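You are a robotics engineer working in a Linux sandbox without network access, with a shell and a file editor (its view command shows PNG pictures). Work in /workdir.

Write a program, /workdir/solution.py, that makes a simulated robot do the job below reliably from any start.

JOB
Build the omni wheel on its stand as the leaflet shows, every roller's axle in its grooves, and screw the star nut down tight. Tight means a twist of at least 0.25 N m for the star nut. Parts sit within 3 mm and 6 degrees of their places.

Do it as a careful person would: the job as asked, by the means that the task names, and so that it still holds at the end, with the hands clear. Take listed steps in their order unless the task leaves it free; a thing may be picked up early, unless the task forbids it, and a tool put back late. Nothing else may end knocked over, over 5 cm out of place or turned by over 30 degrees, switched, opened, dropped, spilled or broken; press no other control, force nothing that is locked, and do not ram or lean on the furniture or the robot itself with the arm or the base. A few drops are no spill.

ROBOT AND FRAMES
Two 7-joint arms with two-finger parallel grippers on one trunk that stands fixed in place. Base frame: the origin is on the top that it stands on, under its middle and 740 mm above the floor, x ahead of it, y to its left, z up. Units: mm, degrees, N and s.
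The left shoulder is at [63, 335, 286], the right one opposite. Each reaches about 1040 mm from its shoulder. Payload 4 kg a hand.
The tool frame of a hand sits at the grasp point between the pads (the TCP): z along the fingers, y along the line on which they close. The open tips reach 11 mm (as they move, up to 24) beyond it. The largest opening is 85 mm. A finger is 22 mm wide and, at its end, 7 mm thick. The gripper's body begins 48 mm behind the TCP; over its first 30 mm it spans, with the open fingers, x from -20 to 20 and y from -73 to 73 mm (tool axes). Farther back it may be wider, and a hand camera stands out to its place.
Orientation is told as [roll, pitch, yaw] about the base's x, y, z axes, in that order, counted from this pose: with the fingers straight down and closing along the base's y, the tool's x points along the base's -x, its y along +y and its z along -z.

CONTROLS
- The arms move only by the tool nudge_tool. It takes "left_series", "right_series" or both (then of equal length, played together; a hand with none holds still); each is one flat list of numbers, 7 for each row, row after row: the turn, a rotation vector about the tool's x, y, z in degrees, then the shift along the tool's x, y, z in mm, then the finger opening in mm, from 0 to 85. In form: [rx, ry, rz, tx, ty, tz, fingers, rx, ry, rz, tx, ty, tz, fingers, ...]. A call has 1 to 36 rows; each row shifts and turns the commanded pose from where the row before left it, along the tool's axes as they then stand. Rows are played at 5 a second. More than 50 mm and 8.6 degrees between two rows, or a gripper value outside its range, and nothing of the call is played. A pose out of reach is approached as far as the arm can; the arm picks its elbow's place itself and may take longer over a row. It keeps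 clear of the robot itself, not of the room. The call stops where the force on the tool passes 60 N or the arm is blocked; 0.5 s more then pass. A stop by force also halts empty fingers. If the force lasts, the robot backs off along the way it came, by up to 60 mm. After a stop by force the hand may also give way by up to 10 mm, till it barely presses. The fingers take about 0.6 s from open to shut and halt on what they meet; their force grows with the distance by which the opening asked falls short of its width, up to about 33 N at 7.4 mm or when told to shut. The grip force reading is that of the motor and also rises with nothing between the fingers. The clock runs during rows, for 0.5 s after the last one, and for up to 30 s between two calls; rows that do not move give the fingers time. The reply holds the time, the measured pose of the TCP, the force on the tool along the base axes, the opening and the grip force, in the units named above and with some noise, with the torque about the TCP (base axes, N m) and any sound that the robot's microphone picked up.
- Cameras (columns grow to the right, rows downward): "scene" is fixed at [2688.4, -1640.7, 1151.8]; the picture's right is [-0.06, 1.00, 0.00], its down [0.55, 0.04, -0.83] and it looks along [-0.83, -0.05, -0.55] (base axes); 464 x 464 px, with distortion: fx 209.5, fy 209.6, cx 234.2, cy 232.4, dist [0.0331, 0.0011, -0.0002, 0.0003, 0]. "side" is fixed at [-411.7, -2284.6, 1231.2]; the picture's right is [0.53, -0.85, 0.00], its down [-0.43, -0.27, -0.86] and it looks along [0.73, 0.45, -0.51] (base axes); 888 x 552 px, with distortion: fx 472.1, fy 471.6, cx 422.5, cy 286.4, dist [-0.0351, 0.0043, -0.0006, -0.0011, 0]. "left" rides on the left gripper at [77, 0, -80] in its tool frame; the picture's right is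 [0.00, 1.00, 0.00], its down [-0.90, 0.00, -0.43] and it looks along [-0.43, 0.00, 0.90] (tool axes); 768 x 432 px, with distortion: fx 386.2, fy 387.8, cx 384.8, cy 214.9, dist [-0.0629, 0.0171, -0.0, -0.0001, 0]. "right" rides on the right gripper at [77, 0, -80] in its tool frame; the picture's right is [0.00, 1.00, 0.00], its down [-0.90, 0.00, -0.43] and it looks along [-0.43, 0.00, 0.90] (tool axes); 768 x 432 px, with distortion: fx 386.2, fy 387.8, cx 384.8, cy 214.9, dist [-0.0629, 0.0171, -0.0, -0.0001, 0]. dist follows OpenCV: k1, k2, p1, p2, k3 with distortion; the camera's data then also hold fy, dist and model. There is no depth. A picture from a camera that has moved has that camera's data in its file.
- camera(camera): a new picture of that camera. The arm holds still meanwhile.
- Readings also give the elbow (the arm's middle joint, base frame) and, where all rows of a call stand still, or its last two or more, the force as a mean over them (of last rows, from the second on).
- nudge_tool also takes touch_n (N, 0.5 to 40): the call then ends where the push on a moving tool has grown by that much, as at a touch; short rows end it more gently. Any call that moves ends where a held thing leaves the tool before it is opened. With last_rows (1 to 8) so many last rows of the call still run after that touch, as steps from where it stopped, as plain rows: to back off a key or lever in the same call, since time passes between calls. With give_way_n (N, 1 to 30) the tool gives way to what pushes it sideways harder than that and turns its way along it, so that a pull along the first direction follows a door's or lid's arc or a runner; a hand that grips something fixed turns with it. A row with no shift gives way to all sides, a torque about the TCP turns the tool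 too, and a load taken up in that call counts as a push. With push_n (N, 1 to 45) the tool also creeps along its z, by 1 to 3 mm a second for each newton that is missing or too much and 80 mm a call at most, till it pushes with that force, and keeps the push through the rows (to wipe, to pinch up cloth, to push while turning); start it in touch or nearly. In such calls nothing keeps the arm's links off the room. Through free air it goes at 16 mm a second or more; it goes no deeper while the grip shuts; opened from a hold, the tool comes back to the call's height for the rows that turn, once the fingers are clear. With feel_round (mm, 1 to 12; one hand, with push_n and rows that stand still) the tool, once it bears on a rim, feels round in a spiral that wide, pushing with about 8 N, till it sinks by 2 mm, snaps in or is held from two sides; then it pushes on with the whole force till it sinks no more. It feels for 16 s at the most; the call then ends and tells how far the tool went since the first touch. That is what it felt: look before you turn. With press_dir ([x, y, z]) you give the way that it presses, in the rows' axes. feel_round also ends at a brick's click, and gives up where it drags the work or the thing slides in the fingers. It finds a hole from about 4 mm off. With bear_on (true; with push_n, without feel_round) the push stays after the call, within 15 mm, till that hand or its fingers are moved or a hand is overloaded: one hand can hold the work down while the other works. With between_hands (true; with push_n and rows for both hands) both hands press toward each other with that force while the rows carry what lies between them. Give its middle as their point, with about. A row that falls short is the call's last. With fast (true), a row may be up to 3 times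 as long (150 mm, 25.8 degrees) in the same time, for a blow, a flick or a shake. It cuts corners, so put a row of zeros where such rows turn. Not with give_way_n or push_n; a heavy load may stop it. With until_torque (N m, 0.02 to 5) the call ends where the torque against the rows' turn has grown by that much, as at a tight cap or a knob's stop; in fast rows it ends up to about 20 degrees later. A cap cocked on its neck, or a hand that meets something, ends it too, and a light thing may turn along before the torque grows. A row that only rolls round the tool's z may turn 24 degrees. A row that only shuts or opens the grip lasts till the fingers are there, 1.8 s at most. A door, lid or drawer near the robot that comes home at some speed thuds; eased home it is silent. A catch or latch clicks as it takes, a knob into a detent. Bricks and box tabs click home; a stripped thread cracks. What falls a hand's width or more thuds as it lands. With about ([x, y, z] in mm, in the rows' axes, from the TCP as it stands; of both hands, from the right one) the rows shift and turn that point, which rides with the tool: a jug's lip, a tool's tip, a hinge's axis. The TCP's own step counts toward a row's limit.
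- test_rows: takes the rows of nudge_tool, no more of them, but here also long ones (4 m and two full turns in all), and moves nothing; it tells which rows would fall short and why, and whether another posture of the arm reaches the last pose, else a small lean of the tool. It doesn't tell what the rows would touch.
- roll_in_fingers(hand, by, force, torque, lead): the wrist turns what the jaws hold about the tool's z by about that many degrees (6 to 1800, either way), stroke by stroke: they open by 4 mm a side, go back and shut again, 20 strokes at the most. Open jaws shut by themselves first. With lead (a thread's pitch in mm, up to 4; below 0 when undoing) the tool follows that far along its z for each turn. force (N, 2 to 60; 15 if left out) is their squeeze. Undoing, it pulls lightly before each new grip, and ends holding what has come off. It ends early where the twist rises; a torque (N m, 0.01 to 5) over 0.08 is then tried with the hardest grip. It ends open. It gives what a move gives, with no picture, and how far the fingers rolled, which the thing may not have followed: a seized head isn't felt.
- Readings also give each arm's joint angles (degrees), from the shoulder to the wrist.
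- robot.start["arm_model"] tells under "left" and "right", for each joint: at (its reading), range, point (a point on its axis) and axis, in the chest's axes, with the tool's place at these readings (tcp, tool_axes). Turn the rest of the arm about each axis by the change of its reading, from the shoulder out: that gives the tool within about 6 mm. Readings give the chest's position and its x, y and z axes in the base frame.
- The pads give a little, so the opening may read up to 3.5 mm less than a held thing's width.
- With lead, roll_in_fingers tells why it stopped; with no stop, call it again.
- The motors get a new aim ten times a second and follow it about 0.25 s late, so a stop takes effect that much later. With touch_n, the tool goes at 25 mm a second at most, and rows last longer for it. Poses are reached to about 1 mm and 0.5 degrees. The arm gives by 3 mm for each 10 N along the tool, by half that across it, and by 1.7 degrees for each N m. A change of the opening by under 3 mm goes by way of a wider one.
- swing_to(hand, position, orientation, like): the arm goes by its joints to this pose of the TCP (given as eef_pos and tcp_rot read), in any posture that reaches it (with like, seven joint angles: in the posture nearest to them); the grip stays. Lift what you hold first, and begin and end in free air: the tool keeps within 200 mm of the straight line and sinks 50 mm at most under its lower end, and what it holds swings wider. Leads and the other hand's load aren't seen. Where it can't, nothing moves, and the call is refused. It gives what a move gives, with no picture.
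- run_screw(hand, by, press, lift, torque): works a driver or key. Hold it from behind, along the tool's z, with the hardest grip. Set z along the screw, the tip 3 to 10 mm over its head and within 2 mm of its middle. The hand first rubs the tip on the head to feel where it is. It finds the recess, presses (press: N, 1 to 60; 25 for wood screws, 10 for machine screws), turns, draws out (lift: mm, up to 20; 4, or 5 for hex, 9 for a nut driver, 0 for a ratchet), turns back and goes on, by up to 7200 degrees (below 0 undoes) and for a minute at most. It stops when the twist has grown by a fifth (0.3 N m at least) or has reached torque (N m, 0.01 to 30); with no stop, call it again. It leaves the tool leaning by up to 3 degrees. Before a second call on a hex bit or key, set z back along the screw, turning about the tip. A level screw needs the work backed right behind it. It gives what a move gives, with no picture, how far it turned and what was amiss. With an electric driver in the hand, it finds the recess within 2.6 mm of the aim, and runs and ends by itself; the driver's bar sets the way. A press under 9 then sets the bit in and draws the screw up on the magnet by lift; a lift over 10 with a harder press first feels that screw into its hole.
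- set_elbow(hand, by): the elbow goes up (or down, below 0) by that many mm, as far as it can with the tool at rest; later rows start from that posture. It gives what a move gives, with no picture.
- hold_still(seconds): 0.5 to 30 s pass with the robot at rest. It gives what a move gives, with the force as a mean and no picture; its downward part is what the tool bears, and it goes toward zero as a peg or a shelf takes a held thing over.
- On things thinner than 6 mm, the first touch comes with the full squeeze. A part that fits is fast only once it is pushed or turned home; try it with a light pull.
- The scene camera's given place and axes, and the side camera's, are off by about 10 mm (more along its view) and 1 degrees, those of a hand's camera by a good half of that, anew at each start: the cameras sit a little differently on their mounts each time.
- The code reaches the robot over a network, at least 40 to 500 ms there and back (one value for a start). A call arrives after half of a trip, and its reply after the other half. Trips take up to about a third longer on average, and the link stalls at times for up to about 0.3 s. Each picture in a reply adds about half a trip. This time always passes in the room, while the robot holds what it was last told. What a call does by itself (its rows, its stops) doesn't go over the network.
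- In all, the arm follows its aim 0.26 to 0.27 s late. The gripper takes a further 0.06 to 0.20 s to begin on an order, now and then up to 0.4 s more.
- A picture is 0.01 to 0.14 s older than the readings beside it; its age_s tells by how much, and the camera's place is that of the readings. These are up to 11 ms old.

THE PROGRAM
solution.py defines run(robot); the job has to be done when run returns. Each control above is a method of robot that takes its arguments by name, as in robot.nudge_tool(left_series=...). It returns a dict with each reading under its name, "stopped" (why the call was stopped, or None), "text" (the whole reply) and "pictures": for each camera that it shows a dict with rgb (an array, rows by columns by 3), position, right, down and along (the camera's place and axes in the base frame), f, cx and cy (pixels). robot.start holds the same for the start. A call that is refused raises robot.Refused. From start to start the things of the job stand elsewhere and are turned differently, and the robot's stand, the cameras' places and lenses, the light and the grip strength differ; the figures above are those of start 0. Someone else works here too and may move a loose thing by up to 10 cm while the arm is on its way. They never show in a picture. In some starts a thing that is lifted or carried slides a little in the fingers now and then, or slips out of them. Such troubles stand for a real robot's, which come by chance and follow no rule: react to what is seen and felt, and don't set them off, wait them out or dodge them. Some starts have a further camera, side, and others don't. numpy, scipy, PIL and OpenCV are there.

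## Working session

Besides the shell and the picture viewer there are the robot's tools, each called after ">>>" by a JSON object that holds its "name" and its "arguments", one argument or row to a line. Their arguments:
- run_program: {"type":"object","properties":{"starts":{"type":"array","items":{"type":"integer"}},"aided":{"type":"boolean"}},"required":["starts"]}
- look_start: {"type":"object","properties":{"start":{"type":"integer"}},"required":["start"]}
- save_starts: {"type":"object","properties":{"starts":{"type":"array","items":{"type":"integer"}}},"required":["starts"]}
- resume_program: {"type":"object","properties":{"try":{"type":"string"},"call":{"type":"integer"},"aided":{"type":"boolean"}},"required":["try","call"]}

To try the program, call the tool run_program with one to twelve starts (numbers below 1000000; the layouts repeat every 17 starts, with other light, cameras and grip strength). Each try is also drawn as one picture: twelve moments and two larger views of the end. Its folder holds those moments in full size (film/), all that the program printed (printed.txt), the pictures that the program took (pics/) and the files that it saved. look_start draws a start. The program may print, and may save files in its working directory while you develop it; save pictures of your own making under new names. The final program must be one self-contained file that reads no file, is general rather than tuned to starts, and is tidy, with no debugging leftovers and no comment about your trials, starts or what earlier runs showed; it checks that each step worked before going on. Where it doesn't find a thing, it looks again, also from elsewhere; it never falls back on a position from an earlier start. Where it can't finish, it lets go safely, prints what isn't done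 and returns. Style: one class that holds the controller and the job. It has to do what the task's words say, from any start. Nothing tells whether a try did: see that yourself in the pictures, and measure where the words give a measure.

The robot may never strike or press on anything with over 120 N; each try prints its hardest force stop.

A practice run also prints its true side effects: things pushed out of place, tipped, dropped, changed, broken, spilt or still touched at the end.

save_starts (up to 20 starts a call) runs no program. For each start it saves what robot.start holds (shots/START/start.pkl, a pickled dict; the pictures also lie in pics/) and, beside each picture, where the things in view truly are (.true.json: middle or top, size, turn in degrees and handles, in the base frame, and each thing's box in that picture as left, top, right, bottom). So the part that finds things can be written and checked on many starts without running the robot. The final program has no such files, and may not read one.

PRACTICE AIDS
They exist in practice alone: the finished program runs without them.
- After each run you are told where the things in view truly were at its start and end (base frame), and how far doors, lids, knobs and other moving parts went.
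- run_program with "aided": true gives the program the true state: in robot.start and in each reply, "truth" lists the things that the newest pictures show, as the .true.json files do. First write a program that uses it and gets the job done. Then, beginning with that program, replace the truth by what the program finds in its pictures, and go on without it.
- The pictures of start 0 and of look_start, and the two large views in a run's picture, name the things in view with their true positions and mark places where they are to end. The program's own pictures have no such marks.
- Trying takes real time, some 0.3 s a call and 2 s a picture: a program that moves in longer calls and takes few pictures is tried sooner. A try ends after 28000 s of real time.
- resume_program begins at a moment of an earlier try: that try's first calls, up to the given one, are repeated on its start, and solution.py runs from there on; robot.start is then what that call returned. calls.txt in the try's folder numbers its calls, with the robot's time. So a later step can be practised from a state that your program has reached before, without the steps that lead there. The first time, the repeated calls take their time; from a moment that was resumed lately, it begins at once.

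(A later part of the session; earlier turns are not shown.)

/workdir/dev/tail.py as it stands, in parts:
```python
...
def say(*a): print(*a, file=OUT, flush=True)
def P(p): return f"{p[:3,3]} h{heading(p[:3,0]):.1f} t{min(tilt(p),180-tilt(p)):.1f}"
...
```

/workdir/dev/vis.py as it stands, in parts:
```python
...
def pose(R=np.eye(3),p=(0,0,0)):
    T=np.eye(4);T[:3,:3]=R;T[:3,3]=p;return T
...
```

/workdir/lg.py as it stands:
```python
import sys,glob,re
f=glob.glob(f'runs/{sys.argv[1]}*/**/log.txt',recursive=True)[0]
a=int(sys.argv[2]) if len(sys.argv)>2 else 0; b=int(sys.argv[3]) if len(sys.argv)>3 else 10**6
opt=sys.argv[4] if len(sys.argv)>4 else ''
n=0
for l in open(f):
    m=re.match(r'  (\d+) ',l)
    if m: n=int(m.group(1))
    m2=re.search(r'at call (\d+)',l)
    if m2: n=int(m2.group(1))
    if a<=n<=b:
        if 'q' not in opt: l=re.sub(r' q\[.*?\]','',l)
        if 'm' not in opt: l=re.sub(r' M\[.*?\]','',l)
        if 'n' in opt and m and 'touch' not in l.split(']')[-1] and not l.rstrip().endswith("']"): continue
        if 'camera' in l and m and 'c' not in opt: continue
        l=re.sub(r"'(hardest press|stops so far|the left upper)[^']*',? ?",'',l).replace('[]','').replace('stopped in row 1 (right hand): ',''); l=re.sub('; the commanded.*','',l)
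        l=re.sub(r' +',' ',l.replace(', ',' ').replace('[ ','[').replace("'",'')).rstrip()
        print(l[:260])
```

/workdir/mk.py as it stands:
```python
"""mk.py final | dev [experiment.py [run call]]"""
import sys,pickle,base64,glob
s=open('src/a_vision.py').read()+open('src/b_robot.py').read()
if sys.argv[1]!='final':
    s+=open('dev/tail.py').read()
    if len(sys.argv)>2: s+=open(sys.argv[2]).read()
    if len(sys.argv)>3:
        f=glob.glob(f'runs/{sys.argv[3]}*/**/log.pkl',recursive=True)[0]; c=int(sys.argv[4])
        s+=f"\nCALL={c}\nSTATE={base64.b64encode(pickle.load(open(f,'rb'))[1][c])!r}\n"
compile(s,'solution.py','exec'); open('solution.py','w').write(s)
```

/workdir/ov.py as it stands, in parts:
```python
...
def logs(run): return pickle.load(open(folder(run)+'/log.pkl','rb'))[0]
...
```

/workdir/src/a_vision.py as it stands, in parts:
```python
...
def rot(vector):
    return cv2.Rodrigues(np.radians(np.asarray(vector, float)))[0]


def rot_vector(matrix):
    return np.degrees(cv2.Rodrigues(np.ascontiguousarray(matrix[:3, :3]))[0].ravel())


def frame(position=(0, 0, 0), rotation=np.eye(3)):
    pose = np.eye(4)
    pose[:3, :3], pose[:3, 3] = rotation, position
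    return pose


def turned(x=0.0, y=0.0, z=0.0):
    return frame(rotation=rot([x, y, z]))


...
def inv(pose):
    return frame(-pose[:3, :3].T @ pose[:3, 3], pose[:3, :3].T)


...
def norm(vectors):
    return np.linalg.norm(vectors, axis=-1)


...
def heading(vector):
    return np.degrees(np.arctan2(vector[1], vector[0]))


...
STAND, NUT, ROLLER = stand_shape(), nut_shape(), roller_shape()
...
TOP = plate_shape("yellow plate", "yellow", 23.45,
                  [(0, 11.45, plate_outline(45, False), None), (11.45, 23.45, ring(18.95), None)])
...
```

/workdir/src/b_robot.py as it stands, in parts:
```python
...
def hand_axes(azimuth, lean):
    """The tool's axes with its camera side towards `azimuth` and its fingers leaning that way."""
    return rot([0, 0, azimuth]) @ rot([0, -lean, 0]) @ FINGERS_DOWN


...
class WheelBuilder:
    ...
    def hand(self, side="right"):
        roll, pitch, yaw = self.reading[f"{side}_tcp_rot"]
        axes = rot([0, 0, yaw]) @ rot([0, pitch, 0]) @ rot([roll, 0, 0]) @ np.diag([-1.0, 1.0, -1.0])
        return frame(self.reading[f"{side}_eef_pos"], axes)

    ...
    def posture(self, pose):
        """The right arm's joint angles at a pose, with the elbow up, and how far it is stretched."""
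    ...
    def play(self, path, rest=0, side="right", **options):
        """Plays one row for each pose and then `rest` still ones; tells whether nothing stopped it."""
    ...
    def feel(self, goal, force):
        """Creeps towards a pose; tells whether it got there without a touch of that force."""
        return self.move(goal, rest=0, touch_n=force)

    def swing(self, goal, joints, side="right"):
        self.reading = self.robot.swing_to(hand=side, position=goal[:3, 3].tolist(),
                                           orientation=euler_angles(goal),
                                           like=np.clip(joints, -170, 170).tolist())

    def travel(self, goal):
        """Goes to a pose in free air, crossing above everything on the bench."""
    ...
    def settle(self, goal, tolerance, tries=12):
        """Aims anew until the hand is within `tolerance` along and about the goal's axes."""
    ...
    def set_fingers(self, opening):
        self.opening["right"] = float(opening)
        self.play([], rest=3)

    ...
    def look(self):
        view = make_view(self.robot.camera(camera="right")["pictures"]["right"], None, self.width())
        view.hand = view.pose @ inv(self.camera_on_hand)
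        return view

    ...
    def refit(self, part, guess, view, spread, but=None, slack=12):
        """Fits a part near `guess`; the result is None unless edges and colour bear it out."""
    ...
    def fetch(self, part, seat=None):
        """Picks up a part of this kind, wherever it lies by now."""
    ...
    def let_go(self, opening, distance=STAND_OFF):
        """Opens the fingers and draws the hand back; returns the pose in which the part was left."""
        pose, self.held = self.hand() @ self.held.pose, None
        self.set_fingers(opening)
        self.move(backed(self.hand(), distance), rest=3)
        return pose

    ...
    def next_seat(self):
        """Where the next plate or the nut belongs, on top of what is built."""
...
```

```bash
cd /workdir; ls runs | tail -2; python3 lg.py 011 335 400 m | tail -42 | cut -c1-210
```

```text
010_start9
011_start0
fetch [star nut] at call 339
 340 nudge1 t587.6 [507.8 -80.7 223.3] [-0.3 34.5 90.0] F[-0.6 -0.1 0.1] M[-0.02 0.01 0.0] w57.6
 341 swing0 t590.8 [523.2 -281.6 225.5] [5.7 6.5 107.3] F[0.1 -0.9 0.7] M[-0.02 0.01 -0.01] w57.6
 342 nudge6 t592.6 [521.1 -283.8 121.2] [5.4 6.1 107.2] F[0.2 0.2 -0.6] M[-0.02 -0.01 0.0] w57.6
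 fit star nut [515.7 -298.3 1. ] h46.7 t0.6 d[-0.3 -0.2 -9.1][3.4 -7.7 -0. ] s0.96
grasp [star nut ] at call 343
 344 nudge3 t594.0 [517.3 -299.1 67.6] [0.6 -0.3 106.6] F[-0.4 0.2 0.4] M[0.0 0.04 0.05] w57.6
 345 nudge1 {touch_n: 6} t596.1 [516.1 -296.8 29.5] [0.6 -0.2 106.5] F[-0.9 -1.2 0.2] M[-0.03 0.03 0.02] w57.6
 346 nudge2 t597.1 [516.5 -296.9 27.3] [0.6 -0.2 106.5] F[-0.2 0.2 -0.3] M[-0.01 0.0 -0.03] w57.6
 347 nudge2 t598.0 [516.4 -297.8 27.4] [0.3 -0.4 107.0] F[-0.5 -0.4 0.1] M[-0.01 0.01 0.02] w57.6
 348 nudge2 t599.0 [516.4 -297.8 27.3] [0.3 -0.5 107.0] F[-0.4 -0.3 -0.8] M[-0.01 0.01 0.0] w57.6
 349 nudge2 t600.0 [516.4 -297.8 27.3] [0.3 -0.4 106.5] F[-0.7 0.4 0.0] M[0.02 0.01 0.01] w57.6
 350 nudge2 t601.0 [515.4 -296.9 27.6] [0.3 -0.4 106.5] F[0.2 -0.2 0.0] M[-0.03 -0.01 -0.05] w57.6
 351 nudge3 t602.3 [515.8 -297.4 27.6] [0.6 -0.5 106.7] F[0.4 -0.1 0.5] M[-0.02 -0.01 -0.02] w40.1
 352 nudge7 t604.3 [519.7 -300.3 132.5] [0.6 -0.5 106.7] F[-0.2 -0.2 -0.7] M[-0.01 0.02 -0.01] w40.1
 fit star nut [519.6 -301.8 104.8] h46.4 t0.9 d[-0.5 -0.7 -1. ][0.2 0.1 -0.4] s0.87
grasp -> True
held [2. 0.1 27.6] h-119.6 t0.1
 354 nudge3 t605.7 [516.9 -296.7 225.8] [0.6 -0.5 106.7] F[0.6 0.4 -1.6] M[0.02 0.02 0.02] w40.1
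 355 swing0 t616.8 [511.2 -138.4 224.9] [-0.1 -0.1 -30.1] F[1.4 0.4 0.1] M[-0.02 0.02 0.01] w40.1
 356 nudge5 t618.4 [510.4 -137.2 181.8] [-0.1 -0.1 -30.1] F[-0.8 -0.4 0.0] M[0.01 0.0 0.0] w40.1
 fit star nut [508.1 -136.2 154.7] h-90.9 t2.1 d[-0.2 -0.7 0.5][-2.1 -0.2 -0.5] s0.76
 358 nudge2 t619.6 [510.8 -138.5 171.3] [0.7 -0.4 -29.8] F[0.3 0.6 -0.1] M[-0.03 -0.01 0.03] w40.1
 359 nudge2 t620.6 [510.9 -139.4 170.7] [0.8 -1.2 -29.9] F[0.1 -0.5 -0.4] M[0.01 0.0 0.01] w40.1
 361 nudge1 {touch_n: 4} t622.3 [510.6 -138.7 154.9] [1.0 -1.7 -29.9] F[0.9 0.7 -2.4] M[0.02 0.16 0.02] w40.1 the force on the tool changed by as much as was asked
nut [509.2 -137.5 127.8] h-90.7 t0.2
 fit star nut [508.6 -137.4 128.3] h-90.6 t1.8 d[-0.2 -0.6 0.4][-1.6 0.4 0. ] s0.74
STATE 362
 363 nudge4 {push_n: 4 until_torque: 0.3} t625.0 [509.7 -139.4 154.6] [1.6 -0.4 -90.0] F[-1.5 -0.4 2.1] M[-0.09 0.32 -0.02] w40.4
nut [510.3 -136.3 127.9] h-150.8 t2.9
 364 nudge4 {push_n: 4 until_torque: 0.3} t627.3 [508.3 -138.8 154.4] [1.1 1.3 -149.8] F[-7.5 -1.3 4.0] M[-0.15 0.19 0.0] w39.9
nut [511.8 -137.1 127.8] h149.4 t4.6
 365 nudge4 {push_n: 4 until_torque: 0.3} t629.7 [508.1 -137.1 154.0] [-0.2 1.8 150.1] F[-6.9 1.4 2.1] M[-0.35 0.44 -0.01] w39.9
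nut [511.8 -138.9 127.4] h89.3 t5.4
 366 nudge4 {push_n: 4 until_torque: 0.3} t632.1 [509.4 -136.4 153.6] [-1.5 0.2 90.0] F[-1.3 3.6 3.2] M[-0.21 0.45 0.01] w39.9
nut [510.3 -139.8 126.9] h29.2 t4.7
 367 nudge4 {push_n: 4 until_torque: 0.3} t634.4 [510.5 -137.3 153.4] [-1.1 -1.9 30.0] F[-2.8 3.5 3.3] M[0.05 0.07 -0.02] w39.9
nut [508.8 -139.1 126.6] h-30.8 t3.0
 fit star nut [509.5 -137.9 126.8] h-30.0 t0.6 d[-0.1 0.8 0.1][2.5 2.1 0.8] s0.82
 369 nudge3 t636.5 [510.5 -137.3 153.4] [-1.1 -1.8 30.0] F[-0.2 -0.3 0.0] M[0.02 -0.03 0.01] w56.2
 fit star nut [509.4 -138. 126.8] h-30.0 t0.6 d[0.1 0.5 0.1][-0.1 -0. -0. ] s0.85
STATE 370
```

```bash
cd /workdir; head -3 runs/011_start0/log.txt | tail -2 | cut -c1-200; cat > dev/e2.py <<'E'
def main(b):
    aside = frame([480, 250, 380], hand_axes(170, 0)); mirror=np.diag([1.0, -1.0, 1.0, 1.0])
    b.swing(aside, b.posture(mirror @ aside @ mirror)[0], "left")
    seat=b.next_seat(); b.let_go(56); b.built.append(Record(part=TOP,pose=b.refit(TOP,seat,b.look(),[1,1,4,2,2,3]).pose))
    b.fetch(NUT); say('held',P(b.held.pose))
    axis=b.built[-1].pose
    def hand_for(z,az=150):
        R=hand_axes(az,0); return frame(np.array([*axis[:2,3],z])-R@(b.held.pose[:3,3]*[1,0,1]),R)
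    b.travel(hand_for(155)); b.settle(hand_for(143),[.5,.5,1,.6,.6,3])
    b.feel(hand_for(122),5); say('nut',P(b.hand()@b.held.pose))
    h=b.hand(); c=frame([*axis[:2,3],0]); b.play([c@turned(z=-a)@inv(c)@h for a in range(8,181,8)],rest=1,push_n=4,until_torque=.3); say('nut',P(b.hand()@b.held.pose))
    b.set_fingers(56); h=b.hand()
    b.settle(frame([*axis[:2,3],h[2,3]],hand_axes(heading(h[:3,0]),0)),[.4,.4,1,.5,.5,2])
    for k in range(5):
        b.reading=b.robot.roll_in_fingers(hand='right',by=720,lead=1.25,force=15,torque=.45); say(b.reading['text'][-400:].replace('\n','|'))
        b.opening['right']=56
        r=b.refit(NUT,frame([*axis[:2,3],b.hand()[2,3]-27],rot([0,0,heading(b.hand()[:3,0])])),b.look(),[1,1,3,1,1,15])
        if 'twist' in b.reading['text'] and b.hand()[2,3]<148: break
E
python3 mk.py dev dev/e2.py 010_start0 335
```

```text
[-0.7, 16.5, -16.2, 74.2, 4.6, 89.9, 175.3] [176.3, 337.4, 689.4]
let_go [56] at call 336
```

>>> {"name": "resume_program", "arguments": {
  "try": "010_start0",
  "call": 335
}}

```text
start 0: the program ran to its end; ended at 836 s after 38 calls; force stops 0; side effects: none; picture: runs/012_start0/film.png
truly, at the start (base frame, mm): wheel stand middle [510.0, -138.0, 69.0], turned 0.0 degrees; rubber roller middle [204.0, -125.0, 29.0], turned -1.0 degrees; rubber roller middle [202.0, -185.0, 29.0], turned -1.0 degrees; rubber roller middle [201.0, -245.0, 29.0], turned -1.0 degrees; rubber roller middle [199.0, -305.0, 29.0], turned -1.0 degrees; rubber roller middle [306.0, -128.0, 29.0], turned -1.0 degrees; rubber roller middle [304.0, -188.0, 29.0], turned -1.0 degrees; rubber roller middle [303.0, -248.0, 29.0], turned -1.0 degrees; rubber roller middle [301.0, -308.0, 29.0], turned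 -1.0 degrees; wheel plate middle [667.0, -272.0, 19.0], turned -21.0 degrees; wheel plate middle [703.0, -122.0, 28.0], turned -8.0 degrees; wheel plate middle [888.0, -227.0, 22.0], turned -23.0 degrees; star nut middle [516.0, -298.0, 10.0], turned 107.0 degrees; omni wheel leaflet middle [452.0, 105.0, 133.0], turned 9.0 degrees; omni wheel parts board middle [776.0, -200.0, 5.0], turned -2.0 degrees
truly, at the end (base frame, mm): wheel stand middle [510.0, -138.0, 69.0], turned 0.0 degrees; rubber roller middle [542.0, -105.0, 92.0], turned 135.0 degrees; rubber roller middle [477.0, -105.0, 92.0], turned -135.0 degrees; rubber roller middle [478.0, -170.0, 92.0], turned -45.0 degrees; rubber roller middle [543.0, -170.0, 92.0], turned 45.0 degrees; rubber roller middle [510.0, -92.0, 56.0], turned 0.0 degrees; rubber roller middle [510.0, -184.0, 56.0], turned 0.0 degrees; rubber roller middle [463.0, -139.0, 56.0], turned -90.0 degrees; rubber roller middle [557.0, -138.0, 56.0], turned 90.0 degrees; wheel plate middle [510.0, -138.0, 51.0], turned 0.0 degrees; wheel plate middle [510.0, -138.0, 78.0], turned -90.0 degrees; wheel plate middle [510.0, -138.0, 108.0], turned -90.0 degrees; star nut middle [510.0, -138.0, 129.0], turned -80.0 degrees; omni wheel leaflet middle [452.0, 105.0, 133.0], turned 9.0 degrees; omni wheel parts board middle [251.0, -216.0, 16.0], turned -1.0 degrees; omni wheel parts board middle [776.0, -200.0, 5.0], turned -2.0 degrees
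truly, parts that move: brown mailer left inner wall turns from 90 (shut) to 0 (open) degrees: 0 at the start, 0 to 0 on the way, 0 at the end
calls 373 real 1057 cpu 4
```

```bash
cd /workdir; grep -v '^[|a-z_0-9 .,:-]*\[\|^[^ ].*|' runs/012*/log.txt > /dev/null; python3 lg.py 012 356 400 m | grep -v '|' | tail -32 | cut -c1-260; grep 'roll_ *0' runs/012*/log.txt | sed 's/.*q\[[^]]*\]//' | cut -c1-420
```

```text
 356 nudge2 t618.2 [509.3 -137.0 172.1] [0.1 0.1 -30.1] F[-0.8 -0.4 0.0] M[0.04 0.04 0.02] w39.8
 357 nudge1 {touch_n: 5} t619.8 [509.6 -138.1 155.8] [0.3 0.0 -30.1] F[0.2 -0.5 1.0] M[0.01 0.0 0.01] w39.8 the force on the tool changed by as much as was asked
nut [509.3 -137.8 127.6] h-90.1 t0.5
 358 nudge23 {push_n: 4 until_torque: 0.3} t625.2 [510.1 -137.8 155.2] [0.5 0.1 153.9] F[0.1 -3.1 4.8] M[0.22 0.05 -0.01] w39.8
nut [510.4 -138.2 127. ] h93.9 t0.5
 359 nudge3 t627.0 [510.1 -137.9 155.2] [0.5 0.2 153.9] F[-0.5 1.1 0.4] M[-0.01 -0.01 -0.02] w56.0
 360 nudge2 t627.9 [508.0 -135.9 152.9] [0.5 0.2 153.9] F[0.2 0.6 0.8] M[0.0 0.03 0.02] w56.0
 361 nudge2 t628.9 [508.1 -136.2 155.0] [0.5 0.2 153.9] F[0.8 -0.3 -0.6] M[0.01 0.02 -0.01] w56.0
 362 nudge2 t629.9 [509.0 -136.6 154.5] [0.0 -0.1 153.9] F[0.8 0.3 -1.0] M[0.0 0.01 0.01] w56.0
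 363 nudge2 t630.8 [509.1 -137.6 155.6] [0.0 -0.1 153.9] F[0.2 -0.1 0.1] M[0.0 -0.03 -0.02] w56.0
 364 roll_0 {hand: right by: 720 lead: 1.25 force: 15 torque: 0.45} t691.2 [510.0 -138.0 153.7] [-0.3 -0.7 153.7] F[0.1 -0.4 -0.6] M[0.01 0.0 0.01] w59.9 [fingers rolled: 720.0 strokes: 6]
 fit star nut [510.1 -138.1 124.4] h-26.2 t0.5 d[1.2 -0.2 -2.3][-0. 0.5 0.1] s0.88
 366 roll_0 {hand: right by: 720 lead: 1.25 force: 15 torque: 0.45} t752.9 [509.4 -138.2 152.1] [-0.6 -0.8 152.9] F[0.0 0.0 0.2] M[0.04 0.02 0.01] w59.9 [fingers rolled: 720.0 strokes: 6]
 fit star nut [510. -138.3 122. ] h-27.2 t0.5 d[1.2 -0.4 -3.1][0. 0.5 -0.1] s0.88
 368 roll_0 {hand: right by: 720 lead: 1.25 force: 15 torque: 0.45} t810.7 [509.3 -138.2 151.0] [-1.2 -1.3 168.1] F[-0.2 -0.6 -0.3] M[0.0 -0.01 -0.01] w59.9 the twist at the wrist rose to the torque asked for [fingers rolled: 564.0 strokes: 6 stopped: the twis
 fit star nut [510.1 -137.9 119.8] h-12.4 t0.5 d[1. -0.3 -4.2][-0.1 0.5 -0.5] s0.86
 370 roll_0 {hand: right by: 720 lead: 1.25 force: 15 torque: 0.45} t823.3 [508.0 -137.8 150.8] [-0.8 -1.3 165.4] F[0.4 -0.4 0.3] M[0.01 0.03 0.01] w59.9 the twist at the wrist rose to the torque asked for [fingers rolled: 1.0 strokes: 2 stopped: the twist at 
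 fit star nut [510. -138.3 120.1] h-15.9 t0.4 d[1. -0.6 -3.7][-0.1 0.4 -1.3] s0.88
 372 roll_0 {hand: right by: 720 lead: 1.25 force: 15 torque: 0.45} t835.6 [507.8 -137.7 151.2] [-0.8 -1.4 161.5] F[0.8 0.0 0.3] M[-0.03 0.02 -0.02] w59.5 the twist at the wrist rose to the torque asked for [fingers rolled: 1.0 strokes: 2 stopped: the twist at
 fit star nut [510. -138.1 120.1] h-19.6 t0.4 d[1. -0.4 -4.1][-0.1 0.4 -1.1] s0.90
  ['hardest press of base, trunk or arm so far: 35 N', 'stops so far: 1', 'fingers rolled: 720.0', 'strokes: 6']
  ['hardest press of base, trunk or arm so far: 35 N', 'stops so far: 1', 'fingers rolled: 720.0', 'strokes: 6']
 the twist at the wrist rose to the torque asked for ['hardest press of base, trunk or arm so far: 35 N', 'stops so far: 1', 'fingers rolled: 564.0', 'strokes: 6', 'stopped: the twist at the wrist rose to the torque asked for']
 the twist at the wrist rose to the torque asked for ['hardest press of base, trunk or arm so far: 35 N', 'stops so far: 1', 'fingers rolled: 1.0', 'strokes: 2', 'stopped: the twist at the wrist rose to the torque asked for']
 the twist at the wrist rose to the torque asked for ['hardest press of base, trunk or arm so far: 35 N', 'stops so far: 1', 'fingers rolled: 1.0', 'strokes: 2', 'stopped: the twist at the wrist rose to the torque asked for']
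```

```bash
cd /workdir; python3 - <<'E'
import re,sys
sys.path.insert(0,'.')
from ov import *
np.set_printoptions(precision=1,suppress=True,linewidth=200)
for run in ('010_start0','010_start3','010_start9'):
    L=logs(run); out=[]
    for e in L:
        if list(e['spread'][:3]) in ([3,.5,3],[3,3,3]):
            d=inv(e['guess'])@e['pose']; h=inv(e['hand'])@e['pose']
            out.append(f"{e['n']}{e['part'][0]} {norm(d[:3,3]):.1f}/{norm(rot_vector(d)):.1f}"+(f" {h[:3,3]}" if e['part']=='roller' and len(out)%2 else ''))
    print(run,' | '.join(out))
E
python3 lg.py 010_start3 85 290 | awk '/^fetch .roller/{f=1} /grasp -> /{f=0} f' | grep 'fit roller\|w6[0-9]' | awk 'NR%4==1||NR%4==2' | cut -c1-110 | tail -14; for s in 0 3 9; do python3 lg.py 010_start$s | grep 'touch_n: \(8\|12\)' | awk '{print $1,$6,$7,$8,$12,$13,$14,$16}' | paste - - - ; done
```

```text
010_start0 32o 0.2/0.2 | 36o 0.1/0.2 | 77r 1.8/0.6 | 81r 0.1/0.2 [-0.7  0.1 15.3] | 110r 0.8/0.4 | 114r 0.1/0.1 [ 1.1  0.2 15.3] | 130r 0.6/0.4 | 134r 0.1/0.2 [ 0.4  0.2 14.2] | 152r 1.0/0.4 | 156r 0.2/0.1 [ 1.7  0.2 14.6] | 192w 0.6/0.1 | 196w 0.1/0.1 | 222r 0.7/0.0 | 226r 0.1/0.3 [-0.2  0.1 15.2] | 248r 0.6/1.4 | 252r 4.3/1.3 [-1.1  0.1 18.7] | 271r 0.8/0.3 | 275r 0.1/0.1 [ 0.3  0.2 14. ] | 293r 1.1/0.6 | 297r 0.1/0.3 [ 1.3  0.1 14.4] | 318y 1.4/0.2 | 322y 0.1/0.2
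010_start3 32o 0.6/0.2 | 36o 0.1/0.1 | 75r 1.6/0.2 | 79r 0.3/0.1 [-1.2  0.2 15.5] | 97r 1.0/0.3 | 101r 0.1/0.3 [ 0.6  0.2 15.2] | 119r 0.7/0.4 | 123r 0.1/0.2 [ 1.1  0.2 14.6] | 140r 0.9/0.6 | 144r 0.1/0.3 [ 0.7  0.2 13.9] | 162w 0.7/0.2 | 166w 0.0/0.0 | 192r 0.9/0.4 | 196r 0.0/0.3 [-0.3  0.2 15.4] | 213r 1.5/1.2 | 217r 0.1/0.1 [ 1.   0.2 14.9] | 235r 2.1/0.8 | 239r 0.2/0.0 [ 0.2  0.2 16. ] | 257r 5.5/1.4 | 261r 1.0/0.5 [ 1.  0. 19.] | 283y 1.1/0.2 | 287y 0.2/0.1
010_start9 34o 0.6/0.4 | 38o 0.0/0.0 | 75r 2.2/0.3 | 79r 0.1/0.5 [-2.1 -0.  15.1] | 97r 2.2/0.3 | 101r 0.2/0.3 [-0.7 -0.  15.2] | 121r 1.0/0.6 | 125r 0.1/0.4 [-0.4  0.  14.5] | 158r 0.5/0.2 | 162r 0.0/0.2 [ 0.8 -0.  14.4] | 187w 0.7/0.3 | 191w 0.1/0.1 | 218r 0.6/0.2 | 222r 0.2/0.1 [-0.7 -0.1 14.2] | 241r 1.2/0.4 | 245r 0.3/0.1 [ 1.4 -0.  15. ] | 263r 0.7/0.2 | 267r 0.2/0.2 [ 0.5  0.  14.9] | 287r 1.9/0.1 | 291r 0.1/0.1 [-0.4 -0.  16. ] | 311y 1.0/0.4 | 315y 0.1/0.2
 fit roller [314.7 -237.6 30.5] h95.6 t0.4 d[-0.9 -1.2 -3.9][-1.1 -0. -2. ] s0.90
 95 nudge3 t229.3 [314.7 -234.6 44.4] [0.5 10.2 95.7] F[-0.4 -0.2 -0.1] w61.9
 fit roller [309.1 -177.9 30.2] h95.5 t0.1 d[-0.1 -1.2 -4.7][-1.7 0. -1.7] s0.91
 117 nudge3 t280.7 [309.1 -174.6 43.7] [-0.2 9.9 95.5] F[-0.3 -0.4 0.6] w61.9
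 fit roller [319. -296.8 29.9] h95.1 t0.3 d[-1.6 -0.1 -7. ][-1.3 0. 2.1] s0.79
 138 nudge3 t313.2 [318.7 -292.3 42.8] [-0.4 20.0 95.1] F[0.2 -0.1 -0.4] w61.9
 fit roller [201.8 -127.1 30.5] h95.4 t0.3 d[1.2 1. -4.8][0.4 -0. -0.7] s0.83
 190 nudge3 t406.1 [201.6 -125.0 44.9] [-0.6 10.0 95.3] F[0.5 -0.4 2.8] w62.4
 fit roller [206.7 -186.4 30.5] h96.8 t1.2 d[0.5 1. -1.9][1.8 0. -0.3] s0.79
 211 nudge3 t455.1 [206.7 -181.5 43.3] [0.8 19.7 97.1] F[-0.6 2.4 0.4] w61.7
 fit roller [211.7 -245.6 30.8] h95.4 t0.9 d[0.9 1. -0.4][1.6 0. -1.8] s0.72
 233 nudge3 t514.2 [211.9 -237.0 41.9] [1.3 40.0 95.8] F[-3.8 -0.1 -0.1] w62.0
 fit roller [216.9 -303.2 35. ] h95.7 t0.8 d[2.2 1.4 2.1][-0.5 0. -0.2] s0.68
 255 nudge3 t550.5 [216.3 -292.8 44.9] [-1.0 45.0 95.1] F[1.2 0.1 0.0] w60.0
42 [510.2 -144.0 133.9] F[0.3 -0.1 -1.2] 	44 [510.3 -143.8 80.1] F[-2.2 1.9 1.2] 	46 [510.4 -143.8 67.3] F[-2.5 3.3 7.1] 
204 [508.8 -137.3 148.2] F[2.3 0.2 -2.9] 	206 [508.8 -136.7 112.5] F[4.1 -1.9 -0.3] 	208 [508.8 -136.8 100.0] F[2.9 -0.2 -0.7] the
330 [509.5 -128.9 145.8] F[0.7 -0.1 -1.3] 	332 [509.8 -128.9 144.1] F[0.3 0.4 -0.5] 	334 [509.6 -128.0 134.1] F[0.5 0.0 0.5] the
42 [494.3 -296.5 134.9] F[1.5 -0.6 -1.1] 	44 [494.4 -296.4 81.5] F[2.2 0.8 -0.5] 	46 [494.6 -296.6 69.8] F[1.7 -0.7 -0.8] the
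171 [493.1 -290.7 146.4] F[-0.1 -1.8 -2.2] 	173 [492.6 -291.1 111.4] F[1.2 -1.1 -2.7] 	175 [492.4 -291.0 98.4] F[0.8 -1.2 0.6] the
292 [494.9 -298.5 146.0] F[0.4 -0.3 -0.1] 	294 [495.4 -298.4 148.1] F[1.1 0.4 -1.4] 	296 [495.1 -298.4 134.6] F[2.2 0.6 4.3] 
43 [517.2 -95.7 135.0] F[1.4 -0.4 -1.0] 	45 [517.1 -95.9 78.9] F[-0.5 -3.5 0.5] 	47 [516.5 -95.7 67.1] F[1.7 -1.8 0.5] the
197 [514.3 -92.3 148.3] F[0.6 0.3 -2.1] 	199 [514.9 -92.6 111.5] F[-0.4 3.4 -1.1] 	201 [514.6 -92.7 99.4] F[-1.1 -0.4 -2.5] the
322 [507.9 -84.7 146.0] F[1.6 0.4 0.0] 	324 [508.7 -83.7 147.1] F[-1.3 -0.2 -1.2] 	326 [508.3 -83.5 135.2] F[-0.9 -0.9 0.4] the
```

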